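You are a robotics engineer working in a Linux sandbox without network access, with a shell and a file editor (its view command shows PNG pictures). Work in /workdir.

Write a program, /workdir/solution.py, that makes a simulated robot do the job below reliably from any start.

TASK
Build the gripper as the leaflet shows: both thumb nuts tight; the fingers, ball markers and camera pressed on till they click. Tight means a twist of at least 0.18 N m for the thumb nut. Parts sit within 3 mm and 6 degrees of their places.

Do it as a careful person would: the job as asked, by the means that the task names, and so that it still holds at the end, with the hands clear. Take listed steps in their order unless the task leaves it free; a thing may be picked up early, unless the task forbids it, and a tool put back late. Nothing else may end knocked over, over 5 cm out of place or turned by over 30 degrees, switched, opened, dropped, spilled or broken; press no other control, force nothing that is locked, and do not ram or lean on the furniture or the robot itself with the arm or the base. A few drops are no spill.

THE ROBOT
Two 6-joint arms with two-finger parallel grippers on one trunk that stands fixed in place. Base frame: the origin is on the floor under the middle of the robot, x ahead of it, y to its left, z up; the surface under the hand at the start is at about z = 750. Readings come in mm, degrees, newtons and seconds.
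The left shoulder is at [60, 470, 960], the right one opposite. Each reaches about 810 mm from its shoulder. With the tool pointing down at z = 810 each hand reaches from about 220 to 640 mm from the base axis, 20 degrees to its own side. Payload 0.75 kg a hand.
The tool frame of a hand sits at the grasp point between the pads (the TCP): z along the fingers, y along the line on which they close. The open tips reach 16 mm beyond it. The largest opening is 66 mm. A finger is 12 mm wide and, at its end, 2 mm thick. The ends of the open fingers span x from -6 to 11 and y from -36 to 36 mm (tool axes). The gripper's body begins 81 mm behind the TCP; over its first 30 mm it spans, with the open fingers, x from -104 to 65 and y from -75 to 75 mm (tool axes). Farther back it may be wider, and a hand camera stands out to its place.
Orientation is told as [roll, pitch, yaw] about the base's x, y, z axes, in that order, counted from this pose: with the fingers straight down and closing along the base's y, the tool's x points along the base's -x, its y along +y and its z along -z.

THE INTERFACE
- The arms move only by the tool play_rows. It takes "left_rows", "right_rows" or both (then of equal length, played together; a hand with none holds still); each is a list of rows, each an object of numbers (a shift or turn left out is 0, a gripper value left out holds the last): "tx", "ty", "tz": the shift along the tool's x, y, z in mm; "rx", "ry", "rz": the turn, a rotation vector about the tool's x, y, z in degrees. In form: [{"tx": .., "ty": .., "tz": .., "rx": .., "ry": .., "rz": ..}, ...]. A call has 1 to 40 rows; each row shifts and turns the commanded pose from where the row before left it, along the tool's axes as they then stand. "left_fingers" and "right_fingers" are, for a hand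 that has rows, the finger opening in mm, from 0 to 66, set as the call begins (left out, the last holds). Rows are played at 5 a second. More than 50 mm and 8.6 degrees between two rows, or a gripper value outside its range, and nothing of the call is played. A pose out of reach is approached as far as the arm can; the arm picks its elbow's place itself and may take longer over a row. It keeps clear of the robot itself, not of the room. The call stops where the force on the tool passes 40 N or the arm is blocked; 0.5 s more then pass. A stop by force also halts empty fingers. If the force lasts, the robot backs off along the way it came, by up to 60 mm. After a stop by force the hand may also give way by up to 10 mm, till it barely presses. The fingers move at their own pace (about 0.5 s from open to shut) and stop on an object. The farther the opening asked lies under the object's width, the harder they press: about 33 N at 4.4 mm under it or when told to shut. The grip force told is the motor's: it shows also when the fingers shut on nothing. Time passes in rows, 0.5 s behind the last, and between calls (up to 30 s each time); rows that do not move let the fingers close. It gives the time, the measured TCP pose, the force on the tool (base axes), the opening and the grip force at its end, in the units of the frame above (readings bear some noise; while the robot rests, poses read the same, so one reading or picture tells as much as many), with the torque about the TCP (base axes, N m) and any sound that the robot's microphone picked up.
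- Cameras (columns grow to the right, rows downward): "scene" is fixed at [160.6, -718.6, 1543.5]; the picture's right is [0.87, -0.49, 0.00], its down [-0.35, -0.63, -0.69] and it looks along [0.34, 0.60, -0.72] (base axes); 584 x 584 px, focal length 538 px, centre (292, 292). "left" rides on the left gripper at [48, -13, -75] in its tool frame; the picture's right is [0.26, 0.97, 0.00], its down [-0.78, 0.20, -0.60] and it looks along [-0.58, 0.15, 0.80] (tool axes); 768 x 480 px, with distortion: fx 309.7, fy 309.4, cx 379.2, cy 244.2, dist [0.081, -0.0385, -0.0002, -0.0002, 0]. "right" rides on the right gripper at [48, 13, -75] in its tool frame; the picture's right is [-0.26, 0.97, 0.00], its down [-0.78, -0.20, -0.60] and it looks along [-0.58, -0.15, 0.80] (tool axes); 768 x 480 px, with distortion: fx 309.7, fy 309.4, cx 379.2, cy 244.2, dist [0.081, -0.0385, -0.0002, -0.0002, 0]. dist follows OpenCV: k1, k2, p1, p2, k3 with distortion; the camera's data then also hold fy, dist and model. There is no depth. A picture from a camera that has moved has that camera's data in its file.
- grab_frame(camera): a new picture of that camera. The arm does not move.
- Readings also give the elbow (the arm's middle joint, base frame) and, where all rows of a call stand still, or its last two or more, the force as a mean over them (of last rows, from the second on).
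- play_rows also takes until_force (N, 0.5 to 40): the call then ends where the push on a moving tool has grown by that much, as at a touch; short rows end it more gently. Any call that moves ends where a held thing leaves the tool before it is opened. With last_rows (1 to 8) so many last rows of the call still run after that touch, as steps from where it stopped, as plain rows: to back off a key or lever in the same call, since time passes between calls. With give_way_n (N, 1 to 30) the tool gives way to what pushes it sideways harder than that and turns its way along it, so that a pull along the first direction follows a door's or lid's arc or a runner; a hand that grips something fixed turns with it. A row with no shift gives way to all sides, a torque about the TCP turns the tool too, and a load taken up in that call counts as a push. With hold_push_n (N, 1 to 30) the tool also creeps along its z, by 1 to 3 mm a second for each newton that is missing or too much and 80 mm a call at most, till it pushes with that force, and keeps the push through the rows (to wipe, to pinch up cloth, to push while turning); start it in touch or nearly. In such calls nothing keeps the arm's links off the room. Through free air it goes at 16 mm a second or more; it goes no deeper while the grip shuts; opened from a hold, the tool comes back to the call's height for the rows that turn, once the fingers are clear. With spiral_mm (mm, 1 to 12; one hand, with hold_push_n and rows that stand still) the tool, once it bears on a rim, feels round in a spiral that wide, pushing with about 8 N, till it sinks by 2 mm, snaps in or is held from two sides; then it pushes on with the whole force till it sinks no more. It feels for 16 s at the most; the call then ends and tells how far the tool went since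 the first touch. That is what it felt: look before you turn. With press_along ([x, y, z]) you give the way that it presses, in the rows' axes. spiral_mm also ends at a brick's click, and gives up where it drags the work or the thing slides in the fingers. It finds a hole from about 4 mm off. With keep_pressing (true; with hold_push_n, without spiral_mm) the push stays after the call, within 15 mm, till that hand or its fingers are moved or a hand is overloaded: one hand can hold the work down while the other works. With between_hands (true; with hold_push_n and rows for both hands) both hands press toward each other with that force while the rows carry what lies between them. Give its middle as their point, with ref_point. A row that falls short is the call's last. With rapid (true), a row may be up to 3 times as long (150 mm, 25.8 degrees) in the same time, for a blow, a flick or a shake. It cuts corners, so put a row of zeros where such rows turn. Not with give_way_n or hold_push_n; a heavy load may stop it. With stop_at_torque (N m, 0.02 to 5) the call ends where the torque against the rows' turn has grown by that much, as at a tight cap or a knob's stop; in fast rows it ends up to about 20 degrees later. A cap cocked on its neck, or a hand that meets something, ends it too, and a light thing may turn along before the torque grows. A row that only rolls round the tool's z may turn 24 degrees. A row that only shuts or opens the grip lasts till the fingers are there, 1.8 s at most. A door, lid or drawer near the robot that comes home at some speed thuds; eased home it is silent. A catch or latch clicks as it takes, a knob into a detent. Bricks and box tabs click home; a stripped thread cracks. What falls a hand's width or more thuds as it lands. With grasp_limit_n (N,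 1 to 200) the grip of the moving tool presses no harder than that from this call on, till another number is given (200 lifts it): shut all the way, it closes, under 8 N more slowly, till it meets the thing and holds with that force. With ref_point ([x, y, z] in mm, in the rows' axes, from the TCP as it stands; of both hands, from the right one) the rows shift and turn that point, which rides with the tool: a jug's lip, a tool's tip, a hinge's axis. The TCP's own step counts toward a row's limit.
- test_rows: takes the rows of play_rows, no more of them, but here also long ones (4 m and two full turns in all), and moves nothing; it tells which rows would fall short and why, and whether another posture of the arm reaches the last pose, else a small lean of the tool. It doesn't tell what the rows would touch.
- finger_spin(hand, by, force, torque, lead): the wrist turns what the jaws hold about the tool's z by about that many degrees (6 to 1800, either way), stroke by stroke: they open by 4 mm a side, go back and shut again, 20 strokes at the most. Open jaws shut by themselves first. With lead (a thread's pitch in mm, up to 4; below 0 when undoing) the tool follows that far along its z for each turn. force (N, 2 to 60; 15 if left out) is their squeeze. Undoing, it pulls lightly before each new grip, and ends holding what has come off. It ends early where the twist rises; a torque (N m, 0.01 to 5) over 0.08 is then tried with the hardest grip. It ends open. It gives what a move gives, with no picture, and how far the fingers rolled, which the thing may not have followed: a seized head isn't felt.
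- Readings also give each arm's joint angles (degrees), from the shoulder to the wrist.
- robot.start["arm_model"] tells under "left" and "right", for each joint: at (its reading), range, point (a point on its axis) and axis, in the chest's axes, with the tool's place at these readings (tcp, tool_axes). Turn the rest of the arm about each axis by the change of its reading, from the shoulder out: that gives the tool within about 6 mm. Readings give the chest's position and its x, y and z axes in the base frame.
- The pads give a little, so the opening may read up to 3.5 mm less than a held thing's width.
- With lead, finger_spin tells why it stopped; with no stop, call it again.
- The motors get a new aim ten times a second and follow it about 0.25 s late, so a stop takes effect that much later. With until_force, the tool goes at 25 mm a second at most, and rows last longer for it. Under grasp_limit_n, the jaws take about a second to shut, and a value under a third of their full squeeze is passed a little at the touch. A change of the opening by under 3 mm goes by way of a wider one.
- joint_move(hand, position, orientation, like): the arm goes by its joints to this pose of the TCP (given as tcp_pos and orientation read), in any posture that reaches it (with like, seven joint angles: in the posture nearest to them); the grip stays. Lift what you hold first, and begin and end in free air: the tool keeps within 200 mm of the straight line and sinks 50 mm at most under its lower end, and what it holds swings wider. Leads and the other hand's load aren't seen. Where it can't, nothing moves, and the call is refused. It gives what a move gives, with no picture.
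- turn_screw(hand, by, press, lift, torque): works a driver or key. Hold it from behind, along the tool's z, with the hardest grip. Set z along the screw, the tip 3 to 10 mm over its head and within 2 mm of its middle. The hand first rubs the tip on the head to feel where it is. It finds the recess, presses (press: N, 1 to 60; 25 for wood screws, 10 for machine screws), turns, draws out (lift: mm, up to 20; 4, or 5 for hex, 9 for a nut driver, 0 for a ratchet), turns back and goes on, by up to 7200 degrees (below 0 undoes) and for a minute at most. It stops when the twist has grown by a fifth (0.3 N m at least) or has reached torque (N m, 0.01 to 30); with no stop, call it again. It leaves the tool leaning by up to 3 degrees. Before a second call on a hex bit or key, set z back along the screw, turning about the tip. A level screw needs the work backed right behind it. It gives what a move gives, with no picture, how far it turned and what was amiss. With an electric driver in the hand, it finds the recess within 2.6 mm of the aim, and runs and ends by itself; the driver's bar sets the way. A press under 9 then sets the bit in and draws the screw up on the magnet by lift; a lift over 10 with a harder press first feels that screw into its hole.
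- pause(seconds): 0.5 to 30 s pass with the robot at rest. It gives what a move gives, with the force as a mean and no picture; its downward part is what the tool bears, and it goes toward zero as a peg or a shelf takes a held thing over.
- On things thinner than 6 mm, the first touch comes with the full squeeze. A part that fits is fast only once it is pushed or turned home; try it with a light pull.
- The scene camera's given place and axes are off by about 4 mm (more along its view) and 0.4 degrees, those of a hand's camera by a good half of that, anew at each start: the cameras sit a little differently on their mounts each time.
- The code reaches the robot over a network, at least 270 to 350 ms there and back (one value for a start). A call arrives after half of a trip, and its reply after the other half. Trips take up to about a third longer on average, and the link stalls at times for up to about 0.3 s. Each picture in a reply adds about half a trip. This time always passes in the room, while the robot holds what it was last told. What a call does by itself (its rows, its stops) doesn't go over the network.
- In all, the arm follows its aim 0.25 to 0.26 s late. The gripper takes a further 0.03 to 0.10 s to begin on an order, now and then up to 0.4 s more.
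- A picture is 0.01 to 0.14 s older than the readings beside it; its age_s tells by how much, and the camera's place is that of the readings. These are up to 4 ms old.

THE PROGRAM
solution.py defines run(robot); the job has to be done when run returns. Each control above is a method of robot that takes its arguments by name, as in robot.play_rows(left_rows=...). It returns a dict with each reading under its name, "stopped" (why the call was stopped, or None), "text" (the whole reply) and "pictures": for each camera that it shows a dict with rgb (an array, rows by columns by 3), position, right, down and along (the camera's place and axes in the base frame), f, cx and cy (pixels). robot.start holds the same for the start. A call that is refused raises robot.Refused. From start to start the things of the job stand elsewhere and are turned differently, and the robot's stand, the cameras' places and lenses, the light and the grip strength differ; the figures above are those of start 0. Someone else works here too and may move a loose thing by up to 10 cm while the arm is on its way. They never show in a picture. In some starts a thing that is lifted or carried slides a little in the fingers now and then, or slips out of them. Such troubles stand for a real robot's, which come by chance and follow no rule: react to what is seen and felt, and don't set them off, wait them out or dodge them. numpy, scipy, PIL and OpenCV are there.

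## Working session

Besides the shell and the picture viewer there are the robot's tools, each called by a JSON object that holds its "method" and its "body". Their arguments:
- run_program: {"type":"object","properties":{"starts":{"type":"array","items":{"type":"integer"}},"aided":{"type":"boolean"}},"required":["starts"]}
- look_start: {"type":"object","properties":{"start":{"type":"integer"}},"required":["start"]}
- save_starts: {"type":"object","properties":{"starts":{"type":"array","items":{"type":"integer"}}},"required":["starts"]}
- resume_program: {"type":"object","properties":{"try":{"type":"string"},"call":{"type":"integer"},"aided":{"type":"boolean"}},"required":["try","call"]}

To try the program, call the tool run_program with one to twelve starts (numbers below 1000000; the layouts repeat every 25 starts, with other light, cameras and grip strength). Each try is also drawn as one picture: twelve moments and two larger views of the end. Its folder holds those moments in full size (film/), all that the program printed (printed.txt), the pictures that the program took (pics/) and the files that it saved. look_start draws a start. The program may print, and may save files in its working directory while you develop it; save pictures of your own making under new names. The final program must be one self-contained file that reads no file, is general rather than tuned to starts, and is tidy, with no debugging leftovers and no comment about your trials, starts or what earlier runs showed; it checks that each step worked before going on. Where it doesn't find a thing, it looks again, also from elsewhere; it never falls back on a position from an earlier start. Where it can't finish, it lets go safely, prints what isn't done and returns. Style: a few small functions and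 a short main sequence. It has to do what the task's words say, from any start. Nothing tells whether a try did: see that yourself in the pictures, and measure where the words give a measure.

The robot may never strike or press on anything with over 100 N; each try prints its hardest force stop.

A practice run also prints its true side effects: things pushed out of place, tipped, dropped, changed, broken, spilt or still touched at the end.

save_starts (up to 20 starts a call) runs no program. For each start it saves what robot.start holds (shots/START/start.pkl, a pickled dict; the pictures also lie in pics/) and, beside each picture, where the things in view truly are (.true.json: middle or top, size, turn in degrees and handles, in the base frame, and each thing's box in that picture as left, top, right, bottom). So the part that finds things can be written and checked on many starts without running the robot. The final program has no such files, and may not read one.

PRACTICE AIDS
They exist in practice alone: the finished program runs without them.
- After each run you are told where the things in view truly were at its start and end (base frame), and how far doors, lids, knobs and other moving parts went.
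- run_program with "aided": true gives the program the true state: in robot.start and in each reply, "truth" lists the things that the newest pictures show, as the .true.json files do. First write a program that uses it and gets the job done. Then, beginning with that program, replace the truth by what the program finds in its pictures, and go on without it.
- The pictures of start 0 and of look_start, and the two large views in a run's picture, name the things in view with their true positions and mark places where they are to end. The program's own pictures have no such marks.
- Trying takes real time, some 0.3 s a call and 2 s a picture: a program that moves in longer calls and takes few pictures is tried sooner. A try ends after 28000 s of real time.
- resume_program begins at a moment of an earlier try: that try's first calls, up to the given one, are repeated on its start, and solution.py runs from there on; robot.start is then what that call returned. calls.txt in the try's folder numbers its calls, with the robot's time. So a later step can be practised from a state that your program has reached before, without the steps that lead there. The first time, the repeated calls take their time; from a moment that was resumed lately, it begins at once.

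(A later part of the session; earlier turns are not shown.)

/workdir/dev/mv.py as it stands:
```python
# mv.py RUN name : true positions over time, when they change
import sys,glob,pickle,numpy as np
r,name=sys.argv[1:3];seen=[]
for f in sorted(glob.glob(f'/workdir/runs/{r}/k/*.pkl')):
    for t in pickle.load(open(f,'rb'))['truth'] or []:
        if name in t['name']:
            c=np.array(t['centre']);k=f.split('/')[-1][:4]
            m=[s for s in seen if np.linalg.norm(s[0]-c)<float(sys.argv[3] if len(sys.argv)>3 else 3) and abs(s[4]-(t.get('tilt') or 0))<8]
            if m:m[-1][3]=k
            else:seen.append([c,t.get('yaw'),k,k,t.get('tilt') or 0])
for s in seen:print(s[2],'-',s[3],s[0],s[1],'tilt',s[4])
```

```bash
cd /workdir; cat src/e_find.py
```

```text
# ---------------------------------------------------------------- finding


class Cues:
    """A shot, made smaller: how much each pixel looks like each paint, and like an edge of each of eight directions."""

    MARGIN = 120

    def __init__(self, shot, scale):
        image = cv2.resize(shot.smooth, None, fx=scale, fy=scale, interpolation=cv2.INTER_AREA)
        free = cv2.resize(shot.free.astype(np.float32), None, fx=scale, fy=scale, interpolation=cv2.INTER_AREA) > 0.9
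        self.scale = scale
        self.paints = self.padded(paint_maps(image / shot.white) * free)
        ways = edge_maps(image, shot.grain * scale) * free
        self.edges = self.padded(ways - 0.5 * np.roll(ways, 4, axis=0))
        self.busy = self.padded(np.minimum(*(np.array([cv2.blur(way, (11, 11)) for way in half]) for half in (ways[:4], ways[4:]))).max(0)[None])[0]

    def padded(self, maps):
        return np.pad(maps.astype(np.float32), ((0, 0), (self.MARGIN,) * 2, (self.MARGIN,) * 2))

    def cells(self, pixels, reach=0):
        """Rows and columns of the maps for pixels of the shot."""
        cells = ((pixels[..., ::-1] + 0.5) * self.scale - 0.5).round().astype(int) + self.MARGIN
        return cells.clip(reach, np.array(self.busy.shape) - reach - 1)


def cues_of(shot, scale):
    if scale not in shot.cues:
        shot.cues[scale] = Cues(shot, scale)
    return shot.cues[scale]


def paint_maps(image):
    hue, purity, light = np.moveaxis(cv2.cvtColor(image.astype(np.float32), cv2.COLOR_RGB2HSV), 2, 0)
    grey = np.interp(purity * np.minimum(light / 0.3, 1), (0.22, 0.38), (1, 0))

    def tint(middle, width, least):
        return np.interp(np.abs(wrap(hue - middle)), (width, width + 7), (1, 0)) * np.interp(purity, (least - 0.12, least), (0, 1))

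    return np.array([grey, grey * np.interp(light, (0.3, 0.45), (1, 0)), grey * np.interp(light, (0.4, 0.6), (0, 1)),
                     tint(48, 11, 0.35), tint(23, 8, 0.45), tint(358, 11, 0.42), tint(220, 14, 0.5), tint(135, 35, 0.28)])


def edge_maps(image, grain):
    along, down = (cv2.Sobel(image, cv2.CV_32F, *order) / 8 for order in ((1, 0), (0, 1)))
    xx, yy, xy = (along * along).mean(2), (down * down).mean(2), (along * down).mean(2)
    energy, angle = np.hypot(xx - yy, 2 * xy), 0.5 * np.arctan2(2 * xy, xx - yy)
    strength = energy / (energy + (1.2 * grain + 0.018 * image.mean(2)) ** 2)
    return np.array([cv2.dilate(strength * np.cos(angle - k * math.pi / 8) ** 8, np.ones((3, 3))) for k in range(8)])


def seen_spots(shot, shape, pose, others=()):
    """The pixels and paints of the spots of a shape that face the camera."""
    local = inv(shot.pose) @ pose
    eye = inv(local)[:3, 3]
    rays = eye - shape.spots[:, :3]
    spots = shape.spots[(rays * shape.spots[:, 3:6]).sum(1) > 0.2 * np.linalg.norm(rays, axis=1)]
    for other, other_pose in [(shape, pose), *others]:
        if len(spots):
            to_other = inv(other_pose) @ pose
            spots = spots[~other.hides(apply(to_other, spots[:, :3]), apply(to_other, eye))]
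    return shot.pixels(apply(local, spots[:, :3])), spots[:, 6].astype(int)


def colour_match(shot, shape, pose, others=()):
    pixels, paint = seen_spots(shot, shape, pose, others)
    shown = shot.sees(pixels)
    if shown.sum() < 3:
        return 0.5
    cues = cues_of(shot, 1.0)
    rows, columns = cues.cells(pixels[shown]).T
    return float(cues.paints[paint[shown], rows, columns].mean())


def slide_template(shot, cues, shape, pose, reach):
    """Move the shape's look across the picture, up to `reach` cells each way. Gives the best score and its shift in pixels."""
    _, pixels, normal, _, weight = outline(shot, shape, pose, every=len(shape.edges) // 130 + 1, whole=True)
    spots, paint = seen_spots(shot, shape, pose)
    every = len(spots) // 14 + 1
    way = (np.arctan2(normal[:, 1], normal[:, 0]) * 8 / np.pi).round().astype(int) % 8
    score = 0
    for maps, layer, where, share in ((cues.edges, way, pixels, 0.6 * weight / (weight.sum() + 1e-9)),
                                      (cues.paints, paint[::every], spots[::every], np.full(len(paint[::every]), 0.4 / max(1, len(paint[::every]))))):
        rows, columns = (cues.cells(where, reach) - reach).T
        windows = np.lib.stride_tricks.sliding_window_view(maps, (2 * reach + 1,) * 2, axis=(1, 2))
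        score = score + np.tensordot(share.astype(np.float32), windows[layer, rows, columns], 1)
    row, column = np.unravel_index(score.argmax(), score.shape)
    return float(score[row, column]), np.array([column - reach, row - reach]) / cues.scale


def scan(shot, kind, spots, rests):
    """Rough poses for a kind of part near these spots of the table: (score, pose), best first."""
    shape, size, spacing, found = kind.shape, kind.shape.size, kind.spacing, []
    for spot in spots:
        seen = apply(inv(shot.pose), spot + (0, 0, min(shape.middle[2], 25)))
        pixel, zoom = shot.pixels(seen), shot.focal[0] / max(seen[2], 40)
        if seen[2] < 40 or not shot.sees(pixel + zoom * spacing / 2 * np.array([[0, 0], [1, 0], [-1, 0], [0, 1], [0, -1]])).any():
            continue
        cues = cues_of(shot, min(1.0, 2.0 ** round(math.log2(kind.detail / (size * zoom)))))
        reach = min(int(0.62 * spacing * zoom * cues.scale) + 2, 50)
        wide = reach + int(0.3 * size * zoom * cues.scale)
        row, column = cues.cells(pixel, wide)
        around = np.s_[row - wide:row + wide + 1, column - wide:column + wide + 1]
        if cues.busy[around].max() < 0.15 or cv2.blur(cues.paints[PAINTS.index(kind.paint)][around], (3, 3)).max() < 0.5:
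            continue
        for rest in rests:
            upright = abs(rest[2, 2]) > 0.99
            span = 360 if not upright else 360 / kind.turns if kind.turns else 1
            for yaw in np.arange(0, span, 6 if kind.long else 10):
                pose = shift(*spot) @ turn(z=yaw) @ rest
                score, offset = slide_template(shot, cues, shape, pose, reach)
                found.append((score, moved_in_picture(shot, pose, apply(pose, shape.middle), offset)))
    return sorted(found, key=lambda item: -item[0])


def moved_in_picture(shot, pose, point, offset):
    """The pose, shifted level so that its point moves by this offset in the picture."""
    pixel = shot.pixels(apply(inv(shot.pose), point)) + offset
    ray = shot.pose[:3, :3] @ np.r_[(pixel - shot.centre) / shot.focal, 1]
    return shift(*(shot.pose[:3, 3] + ray * (point[2] - shot.pose[2, 3]) / min(ray[2], -0.05) - point)) @ pose


def rest_poses(kind, fallen):
    """The ways that a part can lie, with its middle over the origin."""
    shape, rests = kind.shape, []
    for way in [np.eye(4)] + [turn(*angles) for angles in kind.falls] * fallen:
        corners = apply(way, corners_of(shape))
        rests.append(shift(*-apply(way, shape.middle)[:2], -corners[:, 2].min()) @ way)
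    return rests


def corners_of(shape):
    """Points on the outside of a shape's blocks: their corners, or eight round each end."""
    points = []
    for *block, is_round in shape.blocks:
        ring = [(np.cos(a), np.sin(a)) for a in np.arange(8) * np.pi / 4] if is_round else itertools.product((-1, 1), repeat=2)
        points += [np.array(block[:3]) + np.array(block[3:]) * (x, y, z) for x, y in ring for z in (-1, 1)]
    return np.array(points)


class Thing:
    """A part as it was seen."""

    def __init__(self, kind, pose, score=0.0):
        self.kind, self.shape, self.pose, self.score = kind, kind.shape, pose, score
        self.sure = score > (0.66 if self.upright else 0.72)
        self.looks = 0    # close looks that have agreed on its pose
        self.missed = []  # tool poses at which a grasp has failed

    @property
    def upright(self):
        return self.pose[2, 2] > 0.9

    @property
    def middle(self):
        return apply(self.pose, self.shape.middle)

    def off(self, pose):
        """How far (mm, degrees) it lies from a pose, not counting turns after which it looks the same."""
        angles = [gap_between(self.pose @ same, pose)[1] for same in alike(self.kind)]
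        return (norm(self.middle - apply(pose, self.shape.middle)),
                min(angles) if self.kind.turns else acos(self.pose[:3, 2] @ pose[:3, 2]))


def alike(kind):
    """The turns after which a part looks the same."""
    count = kind.turns or 24
    return [turn(z=360 * k / count) for k in range(count)]


def fit_thing(shot, kind, pose, others=()):
    """Fit a rough pose of a part that lies about."""
    stands = pose[2, 2] > 0.99 and pose[2, 3] < TABLE + kind.wobble[0] + 7
    loose = kind.wobble if stands else np.maximum(kind.wobble, (4, 8))
    prior = belief(pose, 12, 12, loose[0], loose[1], loose[1], 10, axes=np.eye(4))
    pose, match, _ = refine(shot, [(kind.shape, np.eye(4))], pose, prior, others, spans=(9, 5, 3, 2))
    shown = len(outline(shot, kind.shape, pose, others)[0]) / (len(outline(shot, kind.shape, pose, whole=True)[0]) + 1e-9)
    colour = colour_match(shot, kind.shape, pose, others)
    return Thing(kind, pose, match * min(1, 0.35 + 0.8 * colour) * min(1, 0.4 + 0.8 * shown) - 0.003 * surprise(pose, prior))


def spots_near(middle, radius, spacing, level=TABLE):
    steps = spacing * np.arange(-(radius // spacing) - 1, radius // spacing + 2)
    return [np.array([middle[0] + x, middle[1] + y, level]) for x in steps for y in steps if math.hypot(x, y) < radius + spacing / 2]


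def detect(shot, kind, spots, fallen=False, count=4, others=()):
    """Things of this kind near these spots of the table, best first."""
    rough = []
    for score, pose in scan(shot, kind, [spot + (0, 0, kind.wobble[0]) for spot in spots], rest_poses(kind, fallen)):
        if score < 0.4 or len(rough) == 3 * count:
            break
        near = [other for other in rough if norm(apply(other, kind.shape.middle) - apply(pose, kind.shape.middle)) < 25]
        if len(near) < (3 if count > 2 else 6) and all(max(np.divide(gap_between(other, pose), (5, 15))) > 1 for other in near):
            rough.append(pose)
    return distinct([fit_thing(shot, kind, pose, others) for pose in rough])


def distinct(things):
    """The things, best first, without those that stand where a better one does."""
    kept = []
    for thing in sorted(things, key=lambda thing: -thing.score - 0.04 * thing.upright):
        if not any(overlap(thing, other) for other in kept):
            kept.append(thing)
    return kept


def overlap(a, b):
    def inside(one, other):
        return (np.abs(apply(inv(other.pose), one.middle) - other.shape.middle) < other.shape.high - other.shape.middle + 4).all()
    return inside(a, b) or inside(b, a)


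def find_leaflet(picture):
    """The leaflet, which leans back facing the robot, by the layout of its print."""
    shot, layout, found = Shot(picture, camera_pose(picture)), np.ones((60, 84), np.float32), []
    for left, right, low, high in LEAFLET_PRINT:
        layout[low // 5:high // 5, left // 5 + 42:right // 5 + 42] = 0
    layout, grey = cv2.GaussianBlur(layout, (0, 0), 1), cv2.GaussianBlur((shot.rgb / shot.white).min(2).clip(0.45, 1), (0, 0), 1.2)
    across, up = np.meshgrid(np.arange(-548, 550, 5), np.arange(2, 300, 5))
    for x, yaw in itertools.product(range(540, 840, 8), range(-105, -74, 2)):
        plane = shift(x, 0, TABLE) @ turn(z=yaw) @ turn(x=63)
        pixels = shot.pixels(apply(inv(shot.pose) @ plane, np.dstack([across, up, 0 * up])))
        scores = cv2.matchTemplate(cv2.remap(grey, pixels.astype(np.float32), None, cv2.INTER_LINEAR), layout, cv2.TM_CCOEFF_NORMED)
        found.append(Thing(LEAFLET, plane @ shift(5 * scores.argmax() - 340), float(scores.max())))
    return max(found, key=lambda thing: thing.score)
```

```bash
cd /workdir; cat dev/lg.sh; grep -n "TROUBLE" runs/026_start216/log.txt; grep -n "TROUBLE" runs/026_start207/log.txt
```

```text
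#!/bin/bash
# lg.sh RUN [from-pattern] [exclude]
f=/workdir/runs/$1/log.txt
sed -n "/${2:-.}/,\$p" $f | grep -v " loose \|sweep \|SAVED\|None stops so far\|${3:-zzzz}" | sed 's/np.float64//g; s/  */ /g; s/\[ /[/g; s/ \]/]/g' | cut -c1-${W:-200}
498:485|1221 TROUBLE thumb nut the base is not where it was
654:610|1478 TROUBLE finger it does not go in
777:710|1700 TROUBLE ball marker the base is not where it was
884:788|1890 TROUBLE ball marker the base is not where it was
905:818|1989 TROUBLE ball marker the base is not where it was
925:847|2091 TROUBLE ball marker the base is not where it was
945:876|2192 TROUBLE ball marker the base is not where it was
663:597|1503 TROUBLE camera the base is not where it was
688:626|1590 TROUBLE camera the base is not where it was
748:693|1843 TROUBLE camera the base is not where it was
```

```bash
cd /workdir; sed -n 455,520p runs/026_start216/log.txt | grep -v "sweep\|SAVED" | sed 's/np.float64//g; s/  */ /g; s/\[ /[/g; s/ \]/]/g' | cut -c1-190; echo; python dev/mv.py 026_start216 base 3 | tail -12
```

```text
443|1109 back [-0.81 1.53 1.41 -0.38 -0.14 0.]
444|1112 creep 2.28 [-1.63 1.59 2.19 -0.37 -0.54 -0.1]
445|1114 creep 0.99 [0.55 -0.82 -1.32 0.22 0.47 0.09]
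446|1118 stroke True 1615 [0.44 -1.56 20.86] 23.7 [-0.17, 0.3, 0.05]
447|1123 back [-2.3 0.26 2.7 -0.47 -0.14 0.]
448|1125 creep 0.72 [-0.3 0.66 -0.24 0.23 0.05 -0.11]
449|1129 stroke True 1332 [0.56 -1.38 20.66] 24.0 [0.19, 0.15, 0.08]
450|1134 back [-2.67 0.53 3.49 -0.47 -0.44 0.]
451|1136 creep 2.96 [-2.18 1.99 4.78 -0.47 -0.54 0.1]
452|1139 creep 2.53 [-2.04 1.49 0.92 -0.07 -0.35 -0.1]
453|1141 creep 2.31 [-1.87 1.36 2.3 -0.27 -0.55 0.]
454|1146 stroke True 1048 [2.94 0.48 18.23] 24.3 [-0.02, 0.04, 0.15]
455|1150 back [-3.47 2.38 6.44 -0.87 -0.64 0.]
456|1153 creep 2.17 [-1.73 1.31 1.11 -0.17 -0.35 -0.1]
457|1155 creep 2.8 [-2.3 1.59 2.09 -0.47 -0.34 -0.1]
458|1157 creep 3.7 [-2.45 2.75 5.17 -0.57 -0.54 0.1]
459|1162 stroke True 765 [2.85 0.64 16.31] 23.7 [-0.03, 0.23, 0.26]
460|1166 back [-7.66 -1.07 6.22 -0.97 -0.74 0.]
461|1168 creep 5.44 [-4.7 2.74 3.96 -0.56 -0.55 -0.]
462|1171 creep 5.51 [-4.36 3.36 5.15 -0.56 -0.96 -0.3]
463|1173 creep 6.69 [-5.6 3.64 6.02 -0.86 -0.95 0.2]
464|1177 stroke True 482 [4.66 -1.63 16.32] 23.7 [-0.08, 0.41, 0.18]
465|1182 back [-8.7 1.5 6.49 -0.97 -1.24 0.]
466|1184 creep 6.87 [-3.21 6.05 6.35 -0.66 -0.96 0.]
467|1187 creep 8.07 [-6.91 4.14 6.5 -0.97 -1.35 -0.1]
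468|1189 creep 7.16 [-6.41 3.17 6.52 -0.97 -0.74 -0.1]
469|1193 stroke True 198 [5.8 -1.37 16.15] 24.0 [0.09, 0.21, 0.15]
470|1194 tighten 57 -0.01 0.13 24.0 [292.88 26.64 833.64]
471|1196 tighten 61 -0.01 0.13 24.0 [292.88 26.74 833.54]
472|1197 tighten 77 0.09 0.13 24.0 [292.78 27.04 833.34]
473|1198 tighten 93 0.09 0.13 23.7 [292.88 27.04 833.43]
474|1199 tighten 109 0.07 0.13 23.7 [293.17 27.05 833.53]
475|1200 tighten 125 0.09 0.13 23.7 [293.38 26.85 833.64]
476|1202 tighten 141 0.15 0.13 23.7 [293.38 26.95 833.84]
477|1206 back [-1.47 7.91 5.25 -0.8 -0.6 0.]
478|1209 creep 8.53 [-6.85 5.06 5.2 -0.91 -1.39 0.3]
479|1212 creep 8.85 [-7.21 5.13 5.29 -0.9 -1.49 -0.2]
480|1214 creep 7.65 [-7.41 1.89 5.52 -0.81 -0.99 -0.3]
481|1216 stroke True -100 [3.32 -7.16 16.09] 0.0 [-0.11, 0.13, 0.11]
482|1217 tighten -133 -0.02 0.13 0.0 [289.57 31.4 833.66]
485|1221 base right 0.08 [0.83 0. 0.39 0. 0.08 -0.27] 1.1
485|1221 base right 0.1 [1.1 -0.19 0.48 -0.05 0.07 -0.56] 1.6
485|1221 base right 0.1 [-0.68 -10.79 0.53 -0.05 0.08 -2.31] 3.0
485|1221 TROUBLE thumb nut the base is not where it was
488|1237 base? 0.76 [320.38 -32.84 807.9 -1.39 1.6 130.83]
490|1241 settle left 0.55 [-2.07 1.35 -0.35 -0.09 -0.19 -0.11]
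492|1246 base left 0.59 [-0.47 -0.13 0.26 -0.21 -0. -0.01] 0.9
492|1246 plans [((1.9), 7, 'right', 0, 25, 45, [369.0, -85.0, 829.0], np.True_)]
495|1261 refit thumb nut [(0.78)] [2.86 -2.9 -3.73 1. 0.26 0.4] True off 9
497|1266 creep 4.6 [4.01 2.04 9.67 -1.03 0.86 -0.28]
498|1269 creep 1.37 [0.85 1.02 2.07 -0.52 0.17 0.04]
499|1269 refit thumb nut [(0.79)] [0.1 -0.04 -0.32 -0.15 -0.24 -0.28] True off 9
501|1273 at grasp [0.61 -0.21 -0.5 -0.04 -0.2 0.04] gap 24.0 25
502|1274 stroke True -969 [0.65 1.52 21.82] 23.7 [-0.25, 0.22, 0.26]
503|1276 tighten -59 0.21 0.12 23.7 [369.38 -89.77 839.18]
504|1277 tighten -55 0.3 0.12 24.0 [369.38 -89.88 838.79]
505|1278 tighten -51 0.28 0.12 24.0 [369.49 -90.28 838.7]
509|1284 base right 0.63 [-1.71 -0.63 0.5 0.26 0.71 -0.06] 8.9
509|1284 seat thumb nut 0.76 [0.05 -0.75 0.4 0.03 0.07 -0.01] TRUE [-0.9 -0.1 0.5] yaw 0 tilt 0
509|1284 ===== 9 finger wall 2021
509|1284 plans [((0.1), 9, 'right', 0, 16, 36, [314.0, -252.0, 781.0], np.True_), ((0.1), 9, 'right', 0, 16, 36, [425.0, -197.0, 782.0], np.True_)]
511|1287 base right 0.71 [1.16 -0.83 -0.18 -0.22 0.08 -0.28] 1.9
511|1287 host 0.6 30 [3.86 -1.5 -0.13] TRUE [0.8 1.7 -0.1] yaw 0 tilt 0
513|1291 refit finger [(0.7)] [-0.77 -0.73 -1.85 -0.27 0.18 0.67] True off 8
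515|1296 creep 6.64 [-3.04 -5.85 -1.96 0.06 -0.39 -0.09]

0007 - 0103 [504. -26. 789.] 88.0 tilt 0
0110 - 0439 [305. -47. 789.] 88.0 tilt 0
0485 - 0876 [329. -34. 789.] 130.0 tilt 0
```

```bash
cd /workdir; sed -n 735,945p runs/026_start216/log.txt | grep -v "sweep\|SAVED\|creep" | sed 's/np.float64//g; s/  */ /g; s/\[ /[/g; s/ \]/]/g' | cut -c1-150
```

```text
682|1623 load finger [0.66] [0.02 -0.07 -0.09 -0.09 0.02 0.17] gap 18.9
682|1623 base right 0.49 [0.04 0.02 0.19 -0.16 0.16 0.28] 1.2
682|1623 base right 0.48 [0.06 0.02 0.21 -0.16 0.15 0.28] 1.1
682|1623 line 1.62 [-0.28 1.09 0.64 -0.46 0.09 0.47]
684|1626 load finger [0.68] [0.05 -0.01 -0.02 -0.01 -0.02 0.09] gap 18.9
684|1626 base right 0.48 [0.05 -0.2 0.24 -0.17 0.18 -0.01] 1.3
684|1626 base right 0.47 [0.04 -0.18 0.27 -0.15 0.19 -0.01] 1.3
684|1626 base right 0.49 [0.03 -0.21 0.26 -0.19 0.19 -0.02] 1.6
684|1626 line 0.43 [-0.48 0.26 0.35 -0.01 0.14 -0.06]
685|1631 peck [1.26 0.19 9.35 0.02 0.03 0.29] [0.1, 0.7, 3.8] False
686|1631 load finger [0.67] [-0.01 0.04 0.04 0.08 0.02 0.09] gap 18.9
686|1631 base right 0.47 [-0. -0.29 0.33 -0.15 0.08 0.17] 1.0
686|1631 base right 0.47 [0.03 -0.28 0.33 -0.13 0.05 0.16] 0.8
686|1631 base right 0.47 [0. -0.33 0.33 -0.16 0.07 0.17] 0.9
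686|1631 at [1.23 -0.06 9.15 -0.07 -0.02 0.03]
687|1634 lowered [1.58 -0.5 0.32 -0.17 -0.03 -0.04] [0.2, -0.1, 5.1] False
688|1634 load finger [0.66] [-0.01 -0.05 0.05 -0.08 0.06 0.] gap 18.9
688|1634 base right 0.47 [-0.31 -0.47 0.12 -0.25 0.11 0.23] 1.8
688|1634 base right 0.46 [-0.32 -0.47 0.12 -0.25 0.11 0.23] 1.7
688|1634 base right 0.47 [-0.32 -0.42 0.12 -0.22 0.11 0.21] 1.3
688|1634 height 0.5
689|1638 > play_rows None heard: snap
689|1638 bear 5 0 [1.35 -0.23 -0.63 0.04 -0.43 0.25] [-2.6, -4.1, 8.2] True
689|1638 height -0.6
691|1642 ===== 11 ball marker wall 2731
694|1654 refit ball marker [(0.24), (0.29)] [-0.72 0.37 0.59 -0.07 -0.13 -0.17] True off 1010
697|1664 refit ball marker [(0.67), (0.66)] [0.38 -1.36 -0.77 -0.25 -0.11 0.42] True off 6
697|1664 plans [((9.2), None, 'right', -30, 16, 36, [732.0, -432.0, 776.0], np.True_), ((5.8), 12, 'right', -10, 16, 36, [464.0, -419.0, 776.0], np.Tr
699|1674 refit ball marker [(0.73)] [-0.67 0. 0.18 -0. 0.03 0.17] True off 6
703|1681 refit ball marker [(0.71)] [0.19 0.35 0.43 -0.04 -0.02 0.31] True off 6
705|1686 at grasp [-1.29 -0.02 -0.38 0.08 0.12 -0.71] gap 14.4 16
707|1689 load ball marker [0.65] [1.56 0.38 -0.48 -0.39 -0.18 0.1] gap 14.4
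710|1700 load ball marker [0.54, 0.54] [0. 0.07 -0.05 -0.03 -0.08 0.01] gap 14.4
710|1700 base right 0.36 [-0.58 -0.57 -0.57 -0.11 -0.16 0.6] 2.7
710|1700 base right 0.37 [-0.59 -0.79 -0.62 -0.11 -0.2 0.76] 2.9
710|1700 base right 0.38 [-0.58 -0.85 -0.65 -0.12 -0.22 0.8] 2.1
710|1700 TROUBLE ball marker the base is not where it was
714|1720 load ball marker [0.68] [0.05 -0.01 -0.1 0.14 -0.07 -0.03] gap 14.4
716|1725 put [-0.12 1.3 -0.25 -0.04 0.04 -0.05]
721|1742 base? 0.45 [343.65 -11.91 768.6 -16.61 -1.72 130.25]
723|1745 settle left 0.24 [-33.82 -5.19 -0.92 -0.72 -0.34 -0.06]
723|1745 settle left 0.21 [-6.15 5.16 0.55 0.74 0.59 -0.11]
723|1745 base? 0.34 [355.95 -7.13 792.2 -1.6 6.2 119.82]
725|1753 settle left 0.16 [-4.58 -19.81 -0.55 -0.55 0.34 -3.28]
725|1753 settle left 0.19 [1.74 29.26 0.65 0.06 -0.6 3.08]
728|1770 base? 0.5 [338.32 -38.48 792.44 1.62 -17.41 130.98]
730|1774 settle right 0.65 [-7.12 -20.72 -0.01 0.06 -0.71 -2.22]
730|1774 plans [((9.2), None, 'right', -30, 16, 36, [732.0, -432.0, 776.0], np.True_), ((5.8), 12, 'right', -10, 16, 36, [464.0, -417.0, 776.0], np.Tr
732|1788 refit ball marker [(0.72)] [-0.91 -0.39 0.05 0.09 0.02 0.33] True off 6
737|1797 refit ball marker [(0.72)] [-0.26 0.2 -0.32 -0. -0.01 0.26] True off 7
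739|1803 at grasp [-1.25 0.66 -0.4 -0.03 -0.09 -0.05] gap 14.7 16
741|1805 load ball marker [0.59, 0.61, 0.63] [0.59 0.54 -0.67 1.55 0.16 -0.44] gap 14.7
744|1816 load ball marker [0.53, 0.55] [-0.06 -0. 0.04 -0.2 -0.11 0.03] gap 14.4
744|1816 base right 0.4 [-1.45 -0.5 -0.65 -0.12 -0.1 0.2] 2.6
744|1816 base right 0.4 [-1.46 -0.53 -0.66 -0.12 -0.1 0.22] 2.3
744|1816 base right 0.4 [-1.46 -0.52 -0.65 -0.13 -0.09 0.21] 1.6
744|1816 line 4.37 [-4.46 4.16 -15.95 -0.67 0.51 0.67]
747|1823 load ball marker [0.61, 0.61] [0. -0.08 -0.08 0.06 -0.04 -0.02] gap 14.4
747|1823 base right 0.44 [0.31 0.18 -0.72 -0.04 -0.05 -0.03] 1.6
747|1823 base right 0.44 [0.31 0.21 -0.72 -0.04 -0.05 -0.05] 1.6
747|1823 base right 0.42 [0.39 1.25 -0.42 -0. 0.09 -0.75] 0.8
747|1823 line 1.63 [-0.98 -1.35 -0.63 -0.2 -0.08 -0.69]
749|1827 load ball marker [0.58, 0.58] [-0. 0.02 -0.02 0.06 -0.04 -0.01] gap 14.4
749|1827 base right 0.45 [0.72 0.14 0.33 -0.08 -0.08 -0.14] 0.9
749|1827 base right 0.45 [0.46 -0.13 0.24 -0.05 -0.03 0.01] 0.3
749|1827 base right 0.45 [0.44 -0.23 0.23 -0.07 -0.02 0.06] 0.3
749|1827 line 0.25 [0.1 -0.07 -0.72 -0.01 0. -0.07]
750|1831 peck [-0.76 -0.96 4.39 -0.1 0.21 0.07] [-5.6, -7.0, 2.5] False
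751|1831 load ball marker [0.57, 0.58] [0.06 0. -0.14 -0.16 -0.04 0.03] gap 14.4
751|1831 base right 0.51 [-0.75 -0.34 -0.28 -0.04 0.04 0.31] 0.9
751|1831 base right 0.53 [-0.64 -0.75 -0.46 -0.08 -0.1 0.57] 1.6
751|1831 at [0.34 -0.35 5.11 -0.13 0.12 -0.51]
752|1833 lowered [0.62 0.23 -0.07 -0.04 0.03 -0.08] [-5.2, -6.2, 3.4] False
753|1833 load ball marker [0.53, 0.53] [0.02 -0.02 0.02 -0.02 0.01 0.] gap 14.4
753|1833 base right 0.52 [0.21 -0.38 -0.51 -0.15 -0.14 0.06] 1.7
753|1833 height 0.1
754|1836 bear 5 0 [0.21 1.69 -2.66 0.52 -0.3 0.25] [7.6, 9.1, 11.7] False
755|1837 lowered [0.25 1.36 -2.47 0.41 -0.2 0.23] [2.7, 0.9, 1.3] False
756|1837 load ball marker [0.56, 0.56] [-0.01 -0. -0.05 -0.03 -0.05 0.] gap 14.4
756|1837 base right 0.54 [-0.22 -0.02 -0.57 -0.03 -0.13 0.04] 1.4
756|1837 height -2.3
757|1843 bear 5 2.5 [0.07 1.46 -2.45 -0.02 0.07 -0.06] [-9.1, -11.2, 8.2] False
758|1843 load ball marker [0.56, 0.56] [-0.01 -0.01 0. -0.09 -0.07 0.01] gap 14.4
758|1843 base right 0.56 [0.05 -0.12 -0.33 -0.11 -0.08 -0.28] 0.9
758|1843 height -2.5
759|1845 bear 9 0 [-0.48 1.91 -2.54 0.49 -0.32 0.08] [-4.1, -6.7, 12.5] False
761|1847 load ball marker [0.56, 0.56] [-0.02 0.01 0.02 -0.01 -0.08 -0.] gap 14.4
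761|1847 base right 0.55 [0.31 -0.31 -0.34 -0.08 -0.12 0.08] 0.9
761|1847 height -2.0
762|1850 bear 14 0 [-0.99 1.67 -2.75 0.39 0.13 0.22] [-6.8, -8.4, 18.4] False
764|1851 load ball marker [0.53, 0.54] [-0.02 -0.06 0.04 -0.04 -0.01 0.] gap 14.4
764|1851 base right 0.54 [-0.07 0.21 0.04 -0.04 -0.06 -0.04] 0.1
764|1851 height -1.9
767|1855 load ball marker [0.62] [-0.03 0.02 0.1 -0.08 -0.09 0.01] gap 14.4
767|1855 base right 0.44 [-0.22 -0.04 0.28 -0.04 -0.01 -0.09] 0.3
767|1855 base right 0.44 [-0.22 -0.13 0.26 -0.04 -0.02 -0.02] 0.3
767|1855 base right 0.44 [-0.23 -0.07 0.28 -0.04 -0.01 -0.06] 0.3
767|1855 line 1.59 [-1.21 -1. -12.27 0.1 0.09 -0.05]
770|1862 load ball marker [0.58, 0.58] [0. 0. -0.05 0.01 0.06 -0.] gap 14.4
770|1862 base right 0.45 [0.13 0.28 -0.33 -0.05 -0.03 0.03] 0.5
770|1862 base right 0.45 [0.13 0.29 -0.31 -0.07 -0.02 0.01] 0.4
770|1862 base right 0.44 [0.09 0.55 -0.21 -0.04 0.05 -0.11] 0.2
770|1862 line 0.99 [-0.54 0.46 0.54 -0.33 -0.23 0.02]
771|1865 peck [-1.09 -1.91 4.73 -0.24 0.17 0.28] [-6.7, -8.6, 3.0] False
772|1865 load ball marker [0.58, 0.58] [0.04 -0.02 -0.11 -0.14 0.03 0.02] gap 14.4
772|1865 base right 0.47 [0.1 -0.09 -0.09 -0.03 -0.02 -0.19] 0.1
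772|1865 base right 0.47 [0.14 -0.33 -0.16 -0.05 -0.08 -0.03] 0.3
772|1865 base right 0.46 [0.68 0.2 -0.06 -0.08 -0.26 -0.35] 1.6
772|1865 at [-1.91 -1.99 4.51 -0.24 0.34 0.63]
773|1868 lowered [-0.93 0.04 0.23 0.17 0.04 0.09] [-10.1, -10.6, 3.9] False
774|1868 load ball marker [0.56, 0.57] [0.07 0.03 -0.04 -0.01 0.01 0.] gap 14.4
774|1868 base right 0.52 [0.15 0.08 0. -0.05 -0.22 -0.] 1.1
774|1868 height 0.2
775|1871 bear 5 0 [-1.01 1.26 -2.68 0.18 -0.17 -0.37] [-5.6, -6.6, 7.5] False
776|1872 lowered [-0.92 1.02 -2.5 -0.04 0.14 0.18] [4.5, 6.1, -1.2] False
777|1872 load ball marker [0.56, 0.56] [-0.03 -0. 0.01 -0.06 -0.12 0.01] gap 14.4
777|1872 base right 0.56 [-0.73 -0.59 -0.25 -0.01 -0.12 0.44] 1.4
777|1872 height -2.2
778|1878 bear 5 2.5 [0.65 2.72 -2.31 0.43 0.01 -0.25] [-8.3, -10.0, 7.8] False
779|1878 load ball marker [0.57, 0.57] [0.03 0. -0.03 -0.01 -0.03 -0.] gap 14.4
779|1878 base right 0.55 [0.63 0.78 0.08 -0.01 -0.19 -0.35] 1.5
779|1878 height -2.6
780|1881 bear 9 0 [-0.32 1.72 -2.93 0.17 -0. 0.23] [-4.8, -7.5, 18.8] False
782|1882 load ball marker [0.56, 0.56] [-0.01 0.01 -0. -0.07 0.07 0.01] gap 14.4
782|1882 base right 0.55 [0.12 0.04 -0.25 0.02 -0.26 0.22] 1.7
782|1882 height -2.5
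783|1884 bear 14 0 [-0.16 1.71 -2.92 0.49 0.12 -0.01] [-6.9, -10.1, 24.1] False
785|1886 load ball marker [0.59, 0.6] [-0.07 0.01 -0.01 -0.05 -0.67 0.01] gap 14.4
785|1886 base right 0.55 [0.03 -0.38 -0.05 -0.04 -0.26 0.1] 1.5
785|1886 height -2.7
788|1890 load ball marker [0.63] [-0.06 0.01 0.06 -0.02 -0.16 0.] gap 14.4
788|1890 base right 0.42 [-0.55 0.41 0.51 -0. 0.1 -0.8] 2.7
788|1890 base right 0.43 [-0.25 0.53 0.52 -0.02 -0.02 -0.81] 1.8
788|1890 base right 0.45 [-0.88 -1.11 -0.03 -0.01 -0.01 0.12] 0.0
788|1890 TROUBLE ball marker the base is not where it was
792|1909 load ball marker [0.65] [0.01 -0. 0.01 -0.15 -0.06 0.02] gap 14.4
795|1917 put [0.52 0.3 0.67 -0.19 0.12 0.11]
800|1933 base? 0.44 [330.18 3.06 798.4 -18.58 4.09 129.15]
802|1936 settle left 0.27 [6.28 -1.83 -2.18 -0.61 -0.31 0.2]
802|1936 settle left 0.45 [-6.17 34.9 -4.96 -0.81 2.08 0.72]
802|1936 base? 0.39 [343.09 -12.95 777.15 3.63 28.43 126.54]
804|1943 settle left 0.6 [-6.26 -8.16 -1.05 -0.59 -0.05 0.21]
804|1943 plans [((9.2), None, 'right', -30, 16, 36, [732.0, -432.0, 776.0], np.True_), ((5.8), 12, 'right', -10, 16, 36, [463.0, -417.0, 776.0], np.Tr
807|1963 refit ball marker [(0.73)] [-0.18 -1.01 0.44 0.14 -0.02 0.4] True off 6
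811|1970 refit ball marker [(0.71)] [-0.25 0.05 0.23 0.06 -0.04 0.15] True off 6
813|1975 at grasp [-1.98 1.2 0.02 -0.42 -0.09 -0.34] gap 14.4 16
815|1977 load ball marker [0.64] [1.01 0.4 -0.37 0.21 -0.16 -0.06] gap 14.4
818|1989 load ball marker [0.54, 0.56] [0.41 0.14 0.69 -0.1 -0.55 0.03] gap 14.4
818|1989 base right 0.37 [-1.98 -1.51 0.48 0.08 0.04 0.] 2.0
818|1989 base right 0.38 [-1.94 -1.62 0.38 0.06 -0.02 0.07] 1.5
818|1989 base right 0.38 [-1.93 -1.62 0.36 0.07 -0.03 0.06] 0.6
818|1989 TROUBLE ball marker the base is not where it was
822|2009 load ball marker [0.65] [0.02 -0.07 0.12 0.07 0.14 -0.02] gap 14.4
824|2014 put [0.96 -0.66 0.29 -0.33 -0.41 -0.08]
829|2031 base? 0.39 [333.73 5.02 799.73 -16.3 -0.46 128.33]
831|2034 settle left 0.29 [9.36 -5.21 -1.3 -0.64 -0.7 1.46]
831|2034 settle left 0.35 [-6.47 37.87 -2.89 -0.55 1.93 -0.41]
831|2034 base? 0.33 [347.1 -7.06 790.28 6.32 13.43 128.28]
833|2042 settle left 0.66 [3.75 -22.91 -0.46 -0.34 -0.09 1.14]
833|2042 plans [((9.2), None, 'right', -30, 16, 36, [732.0, -432.0, 776.0], np.True_), ((5.8), 12, 'right', -10, 16, 36, [464.0, -419.0, 777.0], np.Tr
836|2064 refit ball marker [(0.73)] [0.37 -0.81 0.36 0.07 0.01 0.31] True off 5
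840|2071 refit ball marker [(0.68)] [-0.58 0.28 -0.38 -0. -0.01 0.29] True off 6
842|2077 at grasp [-1.49 0.77 -0.75 -0.11 -0.08 0.03] gap 14.4 16
844|2079 load ball marker [0.7] [0.98 0.38 -0.51 0.12 -0.05 -0.04] gap 14.4
847|2091 load ball marker [0.58, 0.58] [-0.02 0.06 -0.05 -0.07 -0.11 0.01] gap 14.4
847|2091 base right 0.37 [-2. -1.66 0.13 0.03 0.08 0.08] 1.6
847|2091 base right 0.38 [-1.99 -1.78 0.07 0.06 0.04 0.19] 1.3
847|2091 base right 0.38 [-2. -1.77 0.08 0.08 0.04 0.2] 0.3
847|2091 TROUBLE ball marker the base is not where it was
851|2111 load ball marker [0.67] [0.08 -0. -0.12 0.06 -0. -0.02] gap 14.4
853|2116 put [0.65 -0.66 -0.07 -0.3 -0.27 -0.22]
858|2133 base? 0.4 [334.96 6.1 799.6 -15.61 4.86 127.17]
860|2136 settle left 0.28 [7.28 -1.33 -1.01 -0.48 -0.5 2.12]
860|2136 settle left 0.42 [-5.37 35.19 -2.4 -0.86 1.62 2.33]
860|2136 base? 0.39 [347.08 -7.35 786.9 5.22 26.03 128.37]
862|2145 settle left 0.64 [-3.11 -12.84 -0.25 -0.23 -0.04 -1.12]
862|2145 plans [((9.2), None, 'right', -30, 16, 36, [732.0, -432.0, 776.0], np.True_), ((5.8), 12, 'right', -10, 16, 36, [464.0, -420.0, 777.0], np.Tr
865|2166 refit ball marker [(0.72)] [0.57 -0.72 0.55 -0.04 0.05 0.12] True off 6
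869|2172 refit ball marker [(0.69)] [-0.86 0.14 -0.57 0.01 0.01 0.01] True off 7
871|2178 at grasp [-1.82 1.16 -1.02 0.08 -0.34 0.06] gap 14.4 16
873|2180 load ball marker [0.68] [0.26 0.38 -0.81 0.37 0.17 -0.11] gap 14.4
876|2192 load ball marker [0.61, 0.61] [-0.01 0.04 -0.05 -0.05 -0.14 0.01] gap 14.4
876|2192 base right 0.35 [-1.47 -0.7 0.93 0.11 0.24 -0.89] 5.0
876|2192 base right 0.39 [-1.64 -2.13 0.42 0.01 0.06 0.02] 1.6
876|2192 base right 0.4 [-1.52 -2.22 0.31 0.01 -0.03 0.08] 0.4
876|2192 TROUBLE ball marker the base is not where it was
```

```bash
cd /workdir; cat src/f_arm.py; ls runs/026_start216/k | grep -E "^0?(710|753|756|758)" 
```

```text
# ---------------------------------------------------------------- the arms

SIDES = {"left": 1, "right": -1}
UPPER_ARM, FOREARM, HAND = np.array([59.55, 0, 300]), 300.0, 199.75
REACH = 595.0
LIMITS = np.array([[-170, -100, 14, -125, 10, -166], [170, 66, 172, 125, 121, 166]])
SAG = np.array([0, -1.15, -0.55, 0, -0.05, 0])           # degrees from a resting joint to its command
FRICTION = np.array([0.2, 0.65, 0.5, 0.25, 0.22, 0.45])  # degrees by which a moving joint trails
STIFFNESS = np.array([150, 160, 160, 20, 20, 10])        # N m a radian
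TRUNK = (865, 910, 960, 1000), (208, 187, 150, 130)      # heights, and the least x of the hand's body at each


def shoulder(side):
    return np.array([60, 470 * SIDES[side], 960.0])


def links(side, q):
    """The frames of the six joints and of the tool."""
    spin = -SIDES[side]
    steps = (shift(*shoulder(side)) @ turn(z=spin * q[0]), turn(y=q[1]), shift(*UPPER_ARM) @ turn(y=q[2]),
             shift(z=FOREARM) @ turn(z=spin * q[3]), turn(y=q[4]), turn(z=spin * q[5]), shift(z=HAND))
    return list(itertools.accumulate(steps, np.matmul))


def tool_at(side, q):
    return links(side, q)[-1]


def wrist_of(side, tool):
    return tool[:3, 3] - HAND * tool[:3, 2] - shoulder(side)


def joints_for(side, tool):
    wrist, upper, spin = wrist_of(side, tool), norm(UPPER_ARM), -SIDES[side]
    span = np.clip(norm(wrist), 60, upper + FOREARM - 0.01)
    kink = heading(UPPER_ARM[[2, 0]])
    swing = heading(wrist)
    lean = heading((wrist[2], norm(wrist[:2]))) - kink - acos((upper ** 2 + span ** 2 - FOREARM ** 2) / (2 * upper * span))
    bend = 180 + kink - acos((upper ** 2 + FOREARM ** 2 - span ** 2) / (2 * upper * FOREARM))
    rest = (turn(z=swing) @ turn(y=lean + bend)).T @ tool
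    return np.array([spin * swing, lean, bend, spin * heading(rest[:, 2]), acos(rest[2, 2]), spin * heading((-rest[2, 0], rest[2, 1]))])


def crowding(gap, wanted):
    return np.inf if gap < 0 else 6 * max(0, 1 - gap / wanted) ** 2


def strain(side, tool):
    """How awkward a pose is for the arm: 0 is easy, infinite is out of reach."""
    span = norm(wrist_of(side, tool))
    if span > REACH:
        return np.inf
    q, body = joints_for(side, tool), apply(tool, [(0, -35, -80), (0, 35, -80), (0, 0, -150)])
    if (q < LIMITS[0]).any() or (q > LIMITS[1]).any():
        return np.inf
    excess = np.array([(span - 560) / 25, (abs(q[5]) - 140) / 20, (30 - q[4]) / 15, abs(q[3]) / 90]).clip(0)
    return excess @ excess + crowding((body[:, 0] - np.interp(body[:, 2], *TRUNK)).min(), 20)


def give(side, q, point, force):
    """By how many degrees the commands must lie beyond the joints for the hand to push with this force at this point."""
    frames = links(side, q)
    axes = [frame[:3, 1] if k in (1, 2, 4) else -SIDES[side] * frame[:3, 2] for k, frame in enumerate(frames[:6])]
    torque = [np.cross(point - frame[:3, 3], force) @ axis / 1000 for frame, axis in zip(frames, axes)]
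    return np.degrees(torque / STIFFNESS)


def read_pose(reply, side):
    pose = shift(*reply[side + "_tcp_pos"])
    pose[:3, :3] = Rotation.from_euler("xyz", reply[side + "_orientation"], degrees=True).as_matrix()
    return pose @ DOWN


def camera_pose(picture):
    pose = shift(*picture["position"])
    pose[:3, :3] = Rotation.from_matrix(np.array([picture["right"], picture["down"], picture["along"]]).T).as_matrix()
    return pose


class Trouble(Exception):
    """Something did not work."""


class Stuck(Trouble):
    """An arm did not get where it was sent."""


class Arm:
    """One arm. `errors` holds the offsets of its six joint readings and of its camera's mount."""

    def __init__(self, robot, side, errors):
        self.robot, self.side, self.errors = robot, side, errors
        self.mount = inv(read_pose(robot.start, side)) @ camera_pose(robot.start["pictures"][side])
        self.load, self.origin = None, None  # the part in the jaws, and its pose when it was taken
        self.sag, self.white, self.clicked = SAG, None, False
        self.note(robot.start)
        self.command, self.astray = self.raw, True

    def note(self, reply):
        self.raw = joints_for(self.side, read_pose(reply, self.side))
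        self.gap = reply[self.side + "_finger_gap"]
        self.reply = reply
        self.listen(reply)

    def listen(self, reply):
        """Keep track of whether the held part has clicked home, and not come off again."""
        for sound in re.findall(r"\b(snap|pop)\b", reply["text"].partition("heard")[2]):
            self.clicked = sound == "snap"

    @property
    def q(self):
        return self.raw + self.errors[:6]

    @property
    def pose(self):
        return tool_at(self.side, self.q)

    def camera(self, change=np.zeros(12)):
        return tool_at(self.side, self.q + change[:6]) @ self.mount @ untwist(self.errors[6:] + change[6:])

    def play(self, commands, fingers=None, **options):
        """Send joint commands as rows. False if the robot stopped on the way."""
        rows, last = [], tool_at(self.side, self.command)
        for q in commands:
            goal = tool_at(self.side, q)
            rolls = norm(twist(inv(last) @ goal)[:5]) < 1e-5
            count = int(max(np.divide(gap_between(last, goal), (49, 23.5 if rolls else 8.4)))) + 1
            for pose in [blend(last, goal, (k + 1) / count) for k in range(count)]:
                rows.append(dict(zip(("tx", "ty", "tz", "rx", "ry", "rz"), twist(inv(last) @ pose).round(4).tolist())))
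                last = pose
        if fingers is not None:
            options[self.side + "_fingers"] = float(np.clip(fingers, 0, 66))
        for first in range(0, len(rows), 40):
            self.note(self.robot.play_rows(**{self.side + "_rows": rows[first:first + 40]}, **options))
            stopped = bool(self.reply["stopped"]) or "short" in self.reply["text"]
            self.command, self.astray = self.raw if stopped else commands[-1], self.astray or stopped
            if self.load is not None and (self.gap < 4 or "left the tool" in self.reply["text"]):
                self.origin = None
                raise Trouble("it slipped out of the jaws")
            if stopped:
                return False
        return True

    def jump(self, q):
        """Go by the joints, in free air. This also makes the command known again."""
        command = q - self.errors[:6] + self.sag
        goal = tool_at(self.side, command)
        angles = Rotation.from_matrix((goal @ DOWN)[:3, :3]).as_euler("xyz", degrees=True)
        try:
            self.note(self.robot.joint_move(hand=self.side, position=goal[:3, 3].tolist(), orientation=angles.tolist(),
                                            like=np.insert(command, 2, 0).tolist()))
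        except self.robot.Refused:
            log("jump refused")  #LOG
            return
        self.astray = bool(self.reply["stopped"])
        self.command = self.raw if self.astray else command

    def follow(self, path, fingers=None, extra=0.0, **options):
        """Go through these joint angles, with commands that lead each joint by its friction, and by `extra` more."""
        lead, here, commands = np.clip(self.command - self.raw, self.sag - 1.6 * FRICTION, self.sag + 1.6 * FRICTION), self.q, []
        for q in path:
            lead = np.clip(lead + 2.5 * (q - here), np.minimum(lead, self.sag - FRICTION), np.maximum(lead, self.sag + FRICTION))
            commands.append(q - self.errors[:6] + lead)
            here = q
        return self.play(np.array(commands) + extra, fingers, **options)

    def line(self, goal, step=20.0, start=None, angle=6.0):
        """Joint angles along a straight line of the tool."""
        start = self.pose if start is None else start
        count = int(max(np.divide(gap_between(start, goal), (step, angle)))) + 1
        return [joints_for(self.side, blend(start, goal, (k + 1) / count)) for k in range(count)]

    def slide(self, goal, step=20.0):
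        return self.follow(self.line(goal, step))

    def set_fingers(self, opening):
        self.play([self.command] * 3, opening)

    def let_go(self, opening):
        """Open the jaws, with the joints pushing neither way."""
        self.load = None
        self.play([self.raw + self.sag] * 3, opening)
0710.jpg
0710_0329_load.pkl
0710_0330_base.pkl
0710_0331_base.pkl
0710_0332_base.pkl
0753.jpg
0753_0357_load.pkl
0753_0358_base.pkl
0756.jpg
0756_0359_load.pkl
0756_0360_base.pkl
0758.jpg
0758_0361_load.pkl
0758_0362_base.pkl
```

```bash
cd /workdir; cat dev/k6.py | head -40; C=0 python dev/k6.py 026_start216:710 026_start216:749 026_start216:756 026_start216:764; sed -n 440,456p runs/026_start216/log.txt | sed 's/np.float64//g; s/  */ /g; s/\[ /[/g; s/ \]/]/g' | cut -c1-150
```

```text
# k6.py RUN:call ... : whole picture crops
exec(open('/workdir/dev/env.py').read())
L=[]
for a in sys.argv[1:]:
    r,c=a.split(':');im=cv2.imread(f'runs/{r}/k/{int(c):04d}.jpg');im=(255*(im/255)**.8).astype('u1')
    L.append(cv2.resize(im[20:400,200:580] if os.environ.get('C','1')=='1' else im,None,fx=float(os.environ.get('Z',1)),fy=float(os.environ.get('Z',1))))
cv2.imwrite('tmp/a.png',grid(L,min(len(L),1540//L[0].shape[1])))
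433|1084 creep 6.62 [-1.39 6.25 3.77 -0.69 0.22 -0.01]
434|1087 creep 1.9 [-1.58 0.96 0.78 -0.29 0.02 -0.1]
435|1087 load thumb nut [0.78] [-0.08 -0.02 -0.04 -0.01 -0.02 0.] gap 24.0
435|1087 base right 0.54 [-0.22 -0.16 -0.03 -0.17 0.14 0.23] 1.1
435|1087 line 1.73 [-1.37 0.92 0.52 -0.2 -0.1 0.14]
436|1090 creep 0.7 [-0.69 0.11 -1.25 0.09 -0.01 -0.16]
437|1090 load thumb nut [0.79] [-0.01 -0.01 0.01 0.01 -0.04 0.] gap 24.0
437|1090 base right 0.55 [0.09 -0.5 -0.26 -0.19 0.12 0.16] 1.3
437|1090 line 0.89 [-0.8 0.31 -1.48 0.08 -0.11 -0.01]
439|1092 load thumb nut [0.78] [-0.09 -0.01 0.02 0.01 0.04 0.] gap 24.0
439|1092 base right 0.56 [-0.15 0.13 -0.28 -0.11 0.15 0.03] 1.0
439|1092 at [0.18 -1.05 7.44 -0.06 0.16 -0.01]
440|1096 stroke True 2124 [-0.86 -0.12 26.71] 23.7 [-0.2, 0.22, 0.1]
441|1101 back [-1. 0.77 0.44 -0.07 -0.04 0.]
442|1105 stroke True 1899 [2.64 1.12 20.71] 24.3 [-0.03, 0.11, 0.09]
443|1109 back [-0.81 1.53 1.41 -0.38 -0.14 0.]
444|1112 creep 2.28 [-1.63 1.59 2.19 -0.37 -0.54 -0.1]
```

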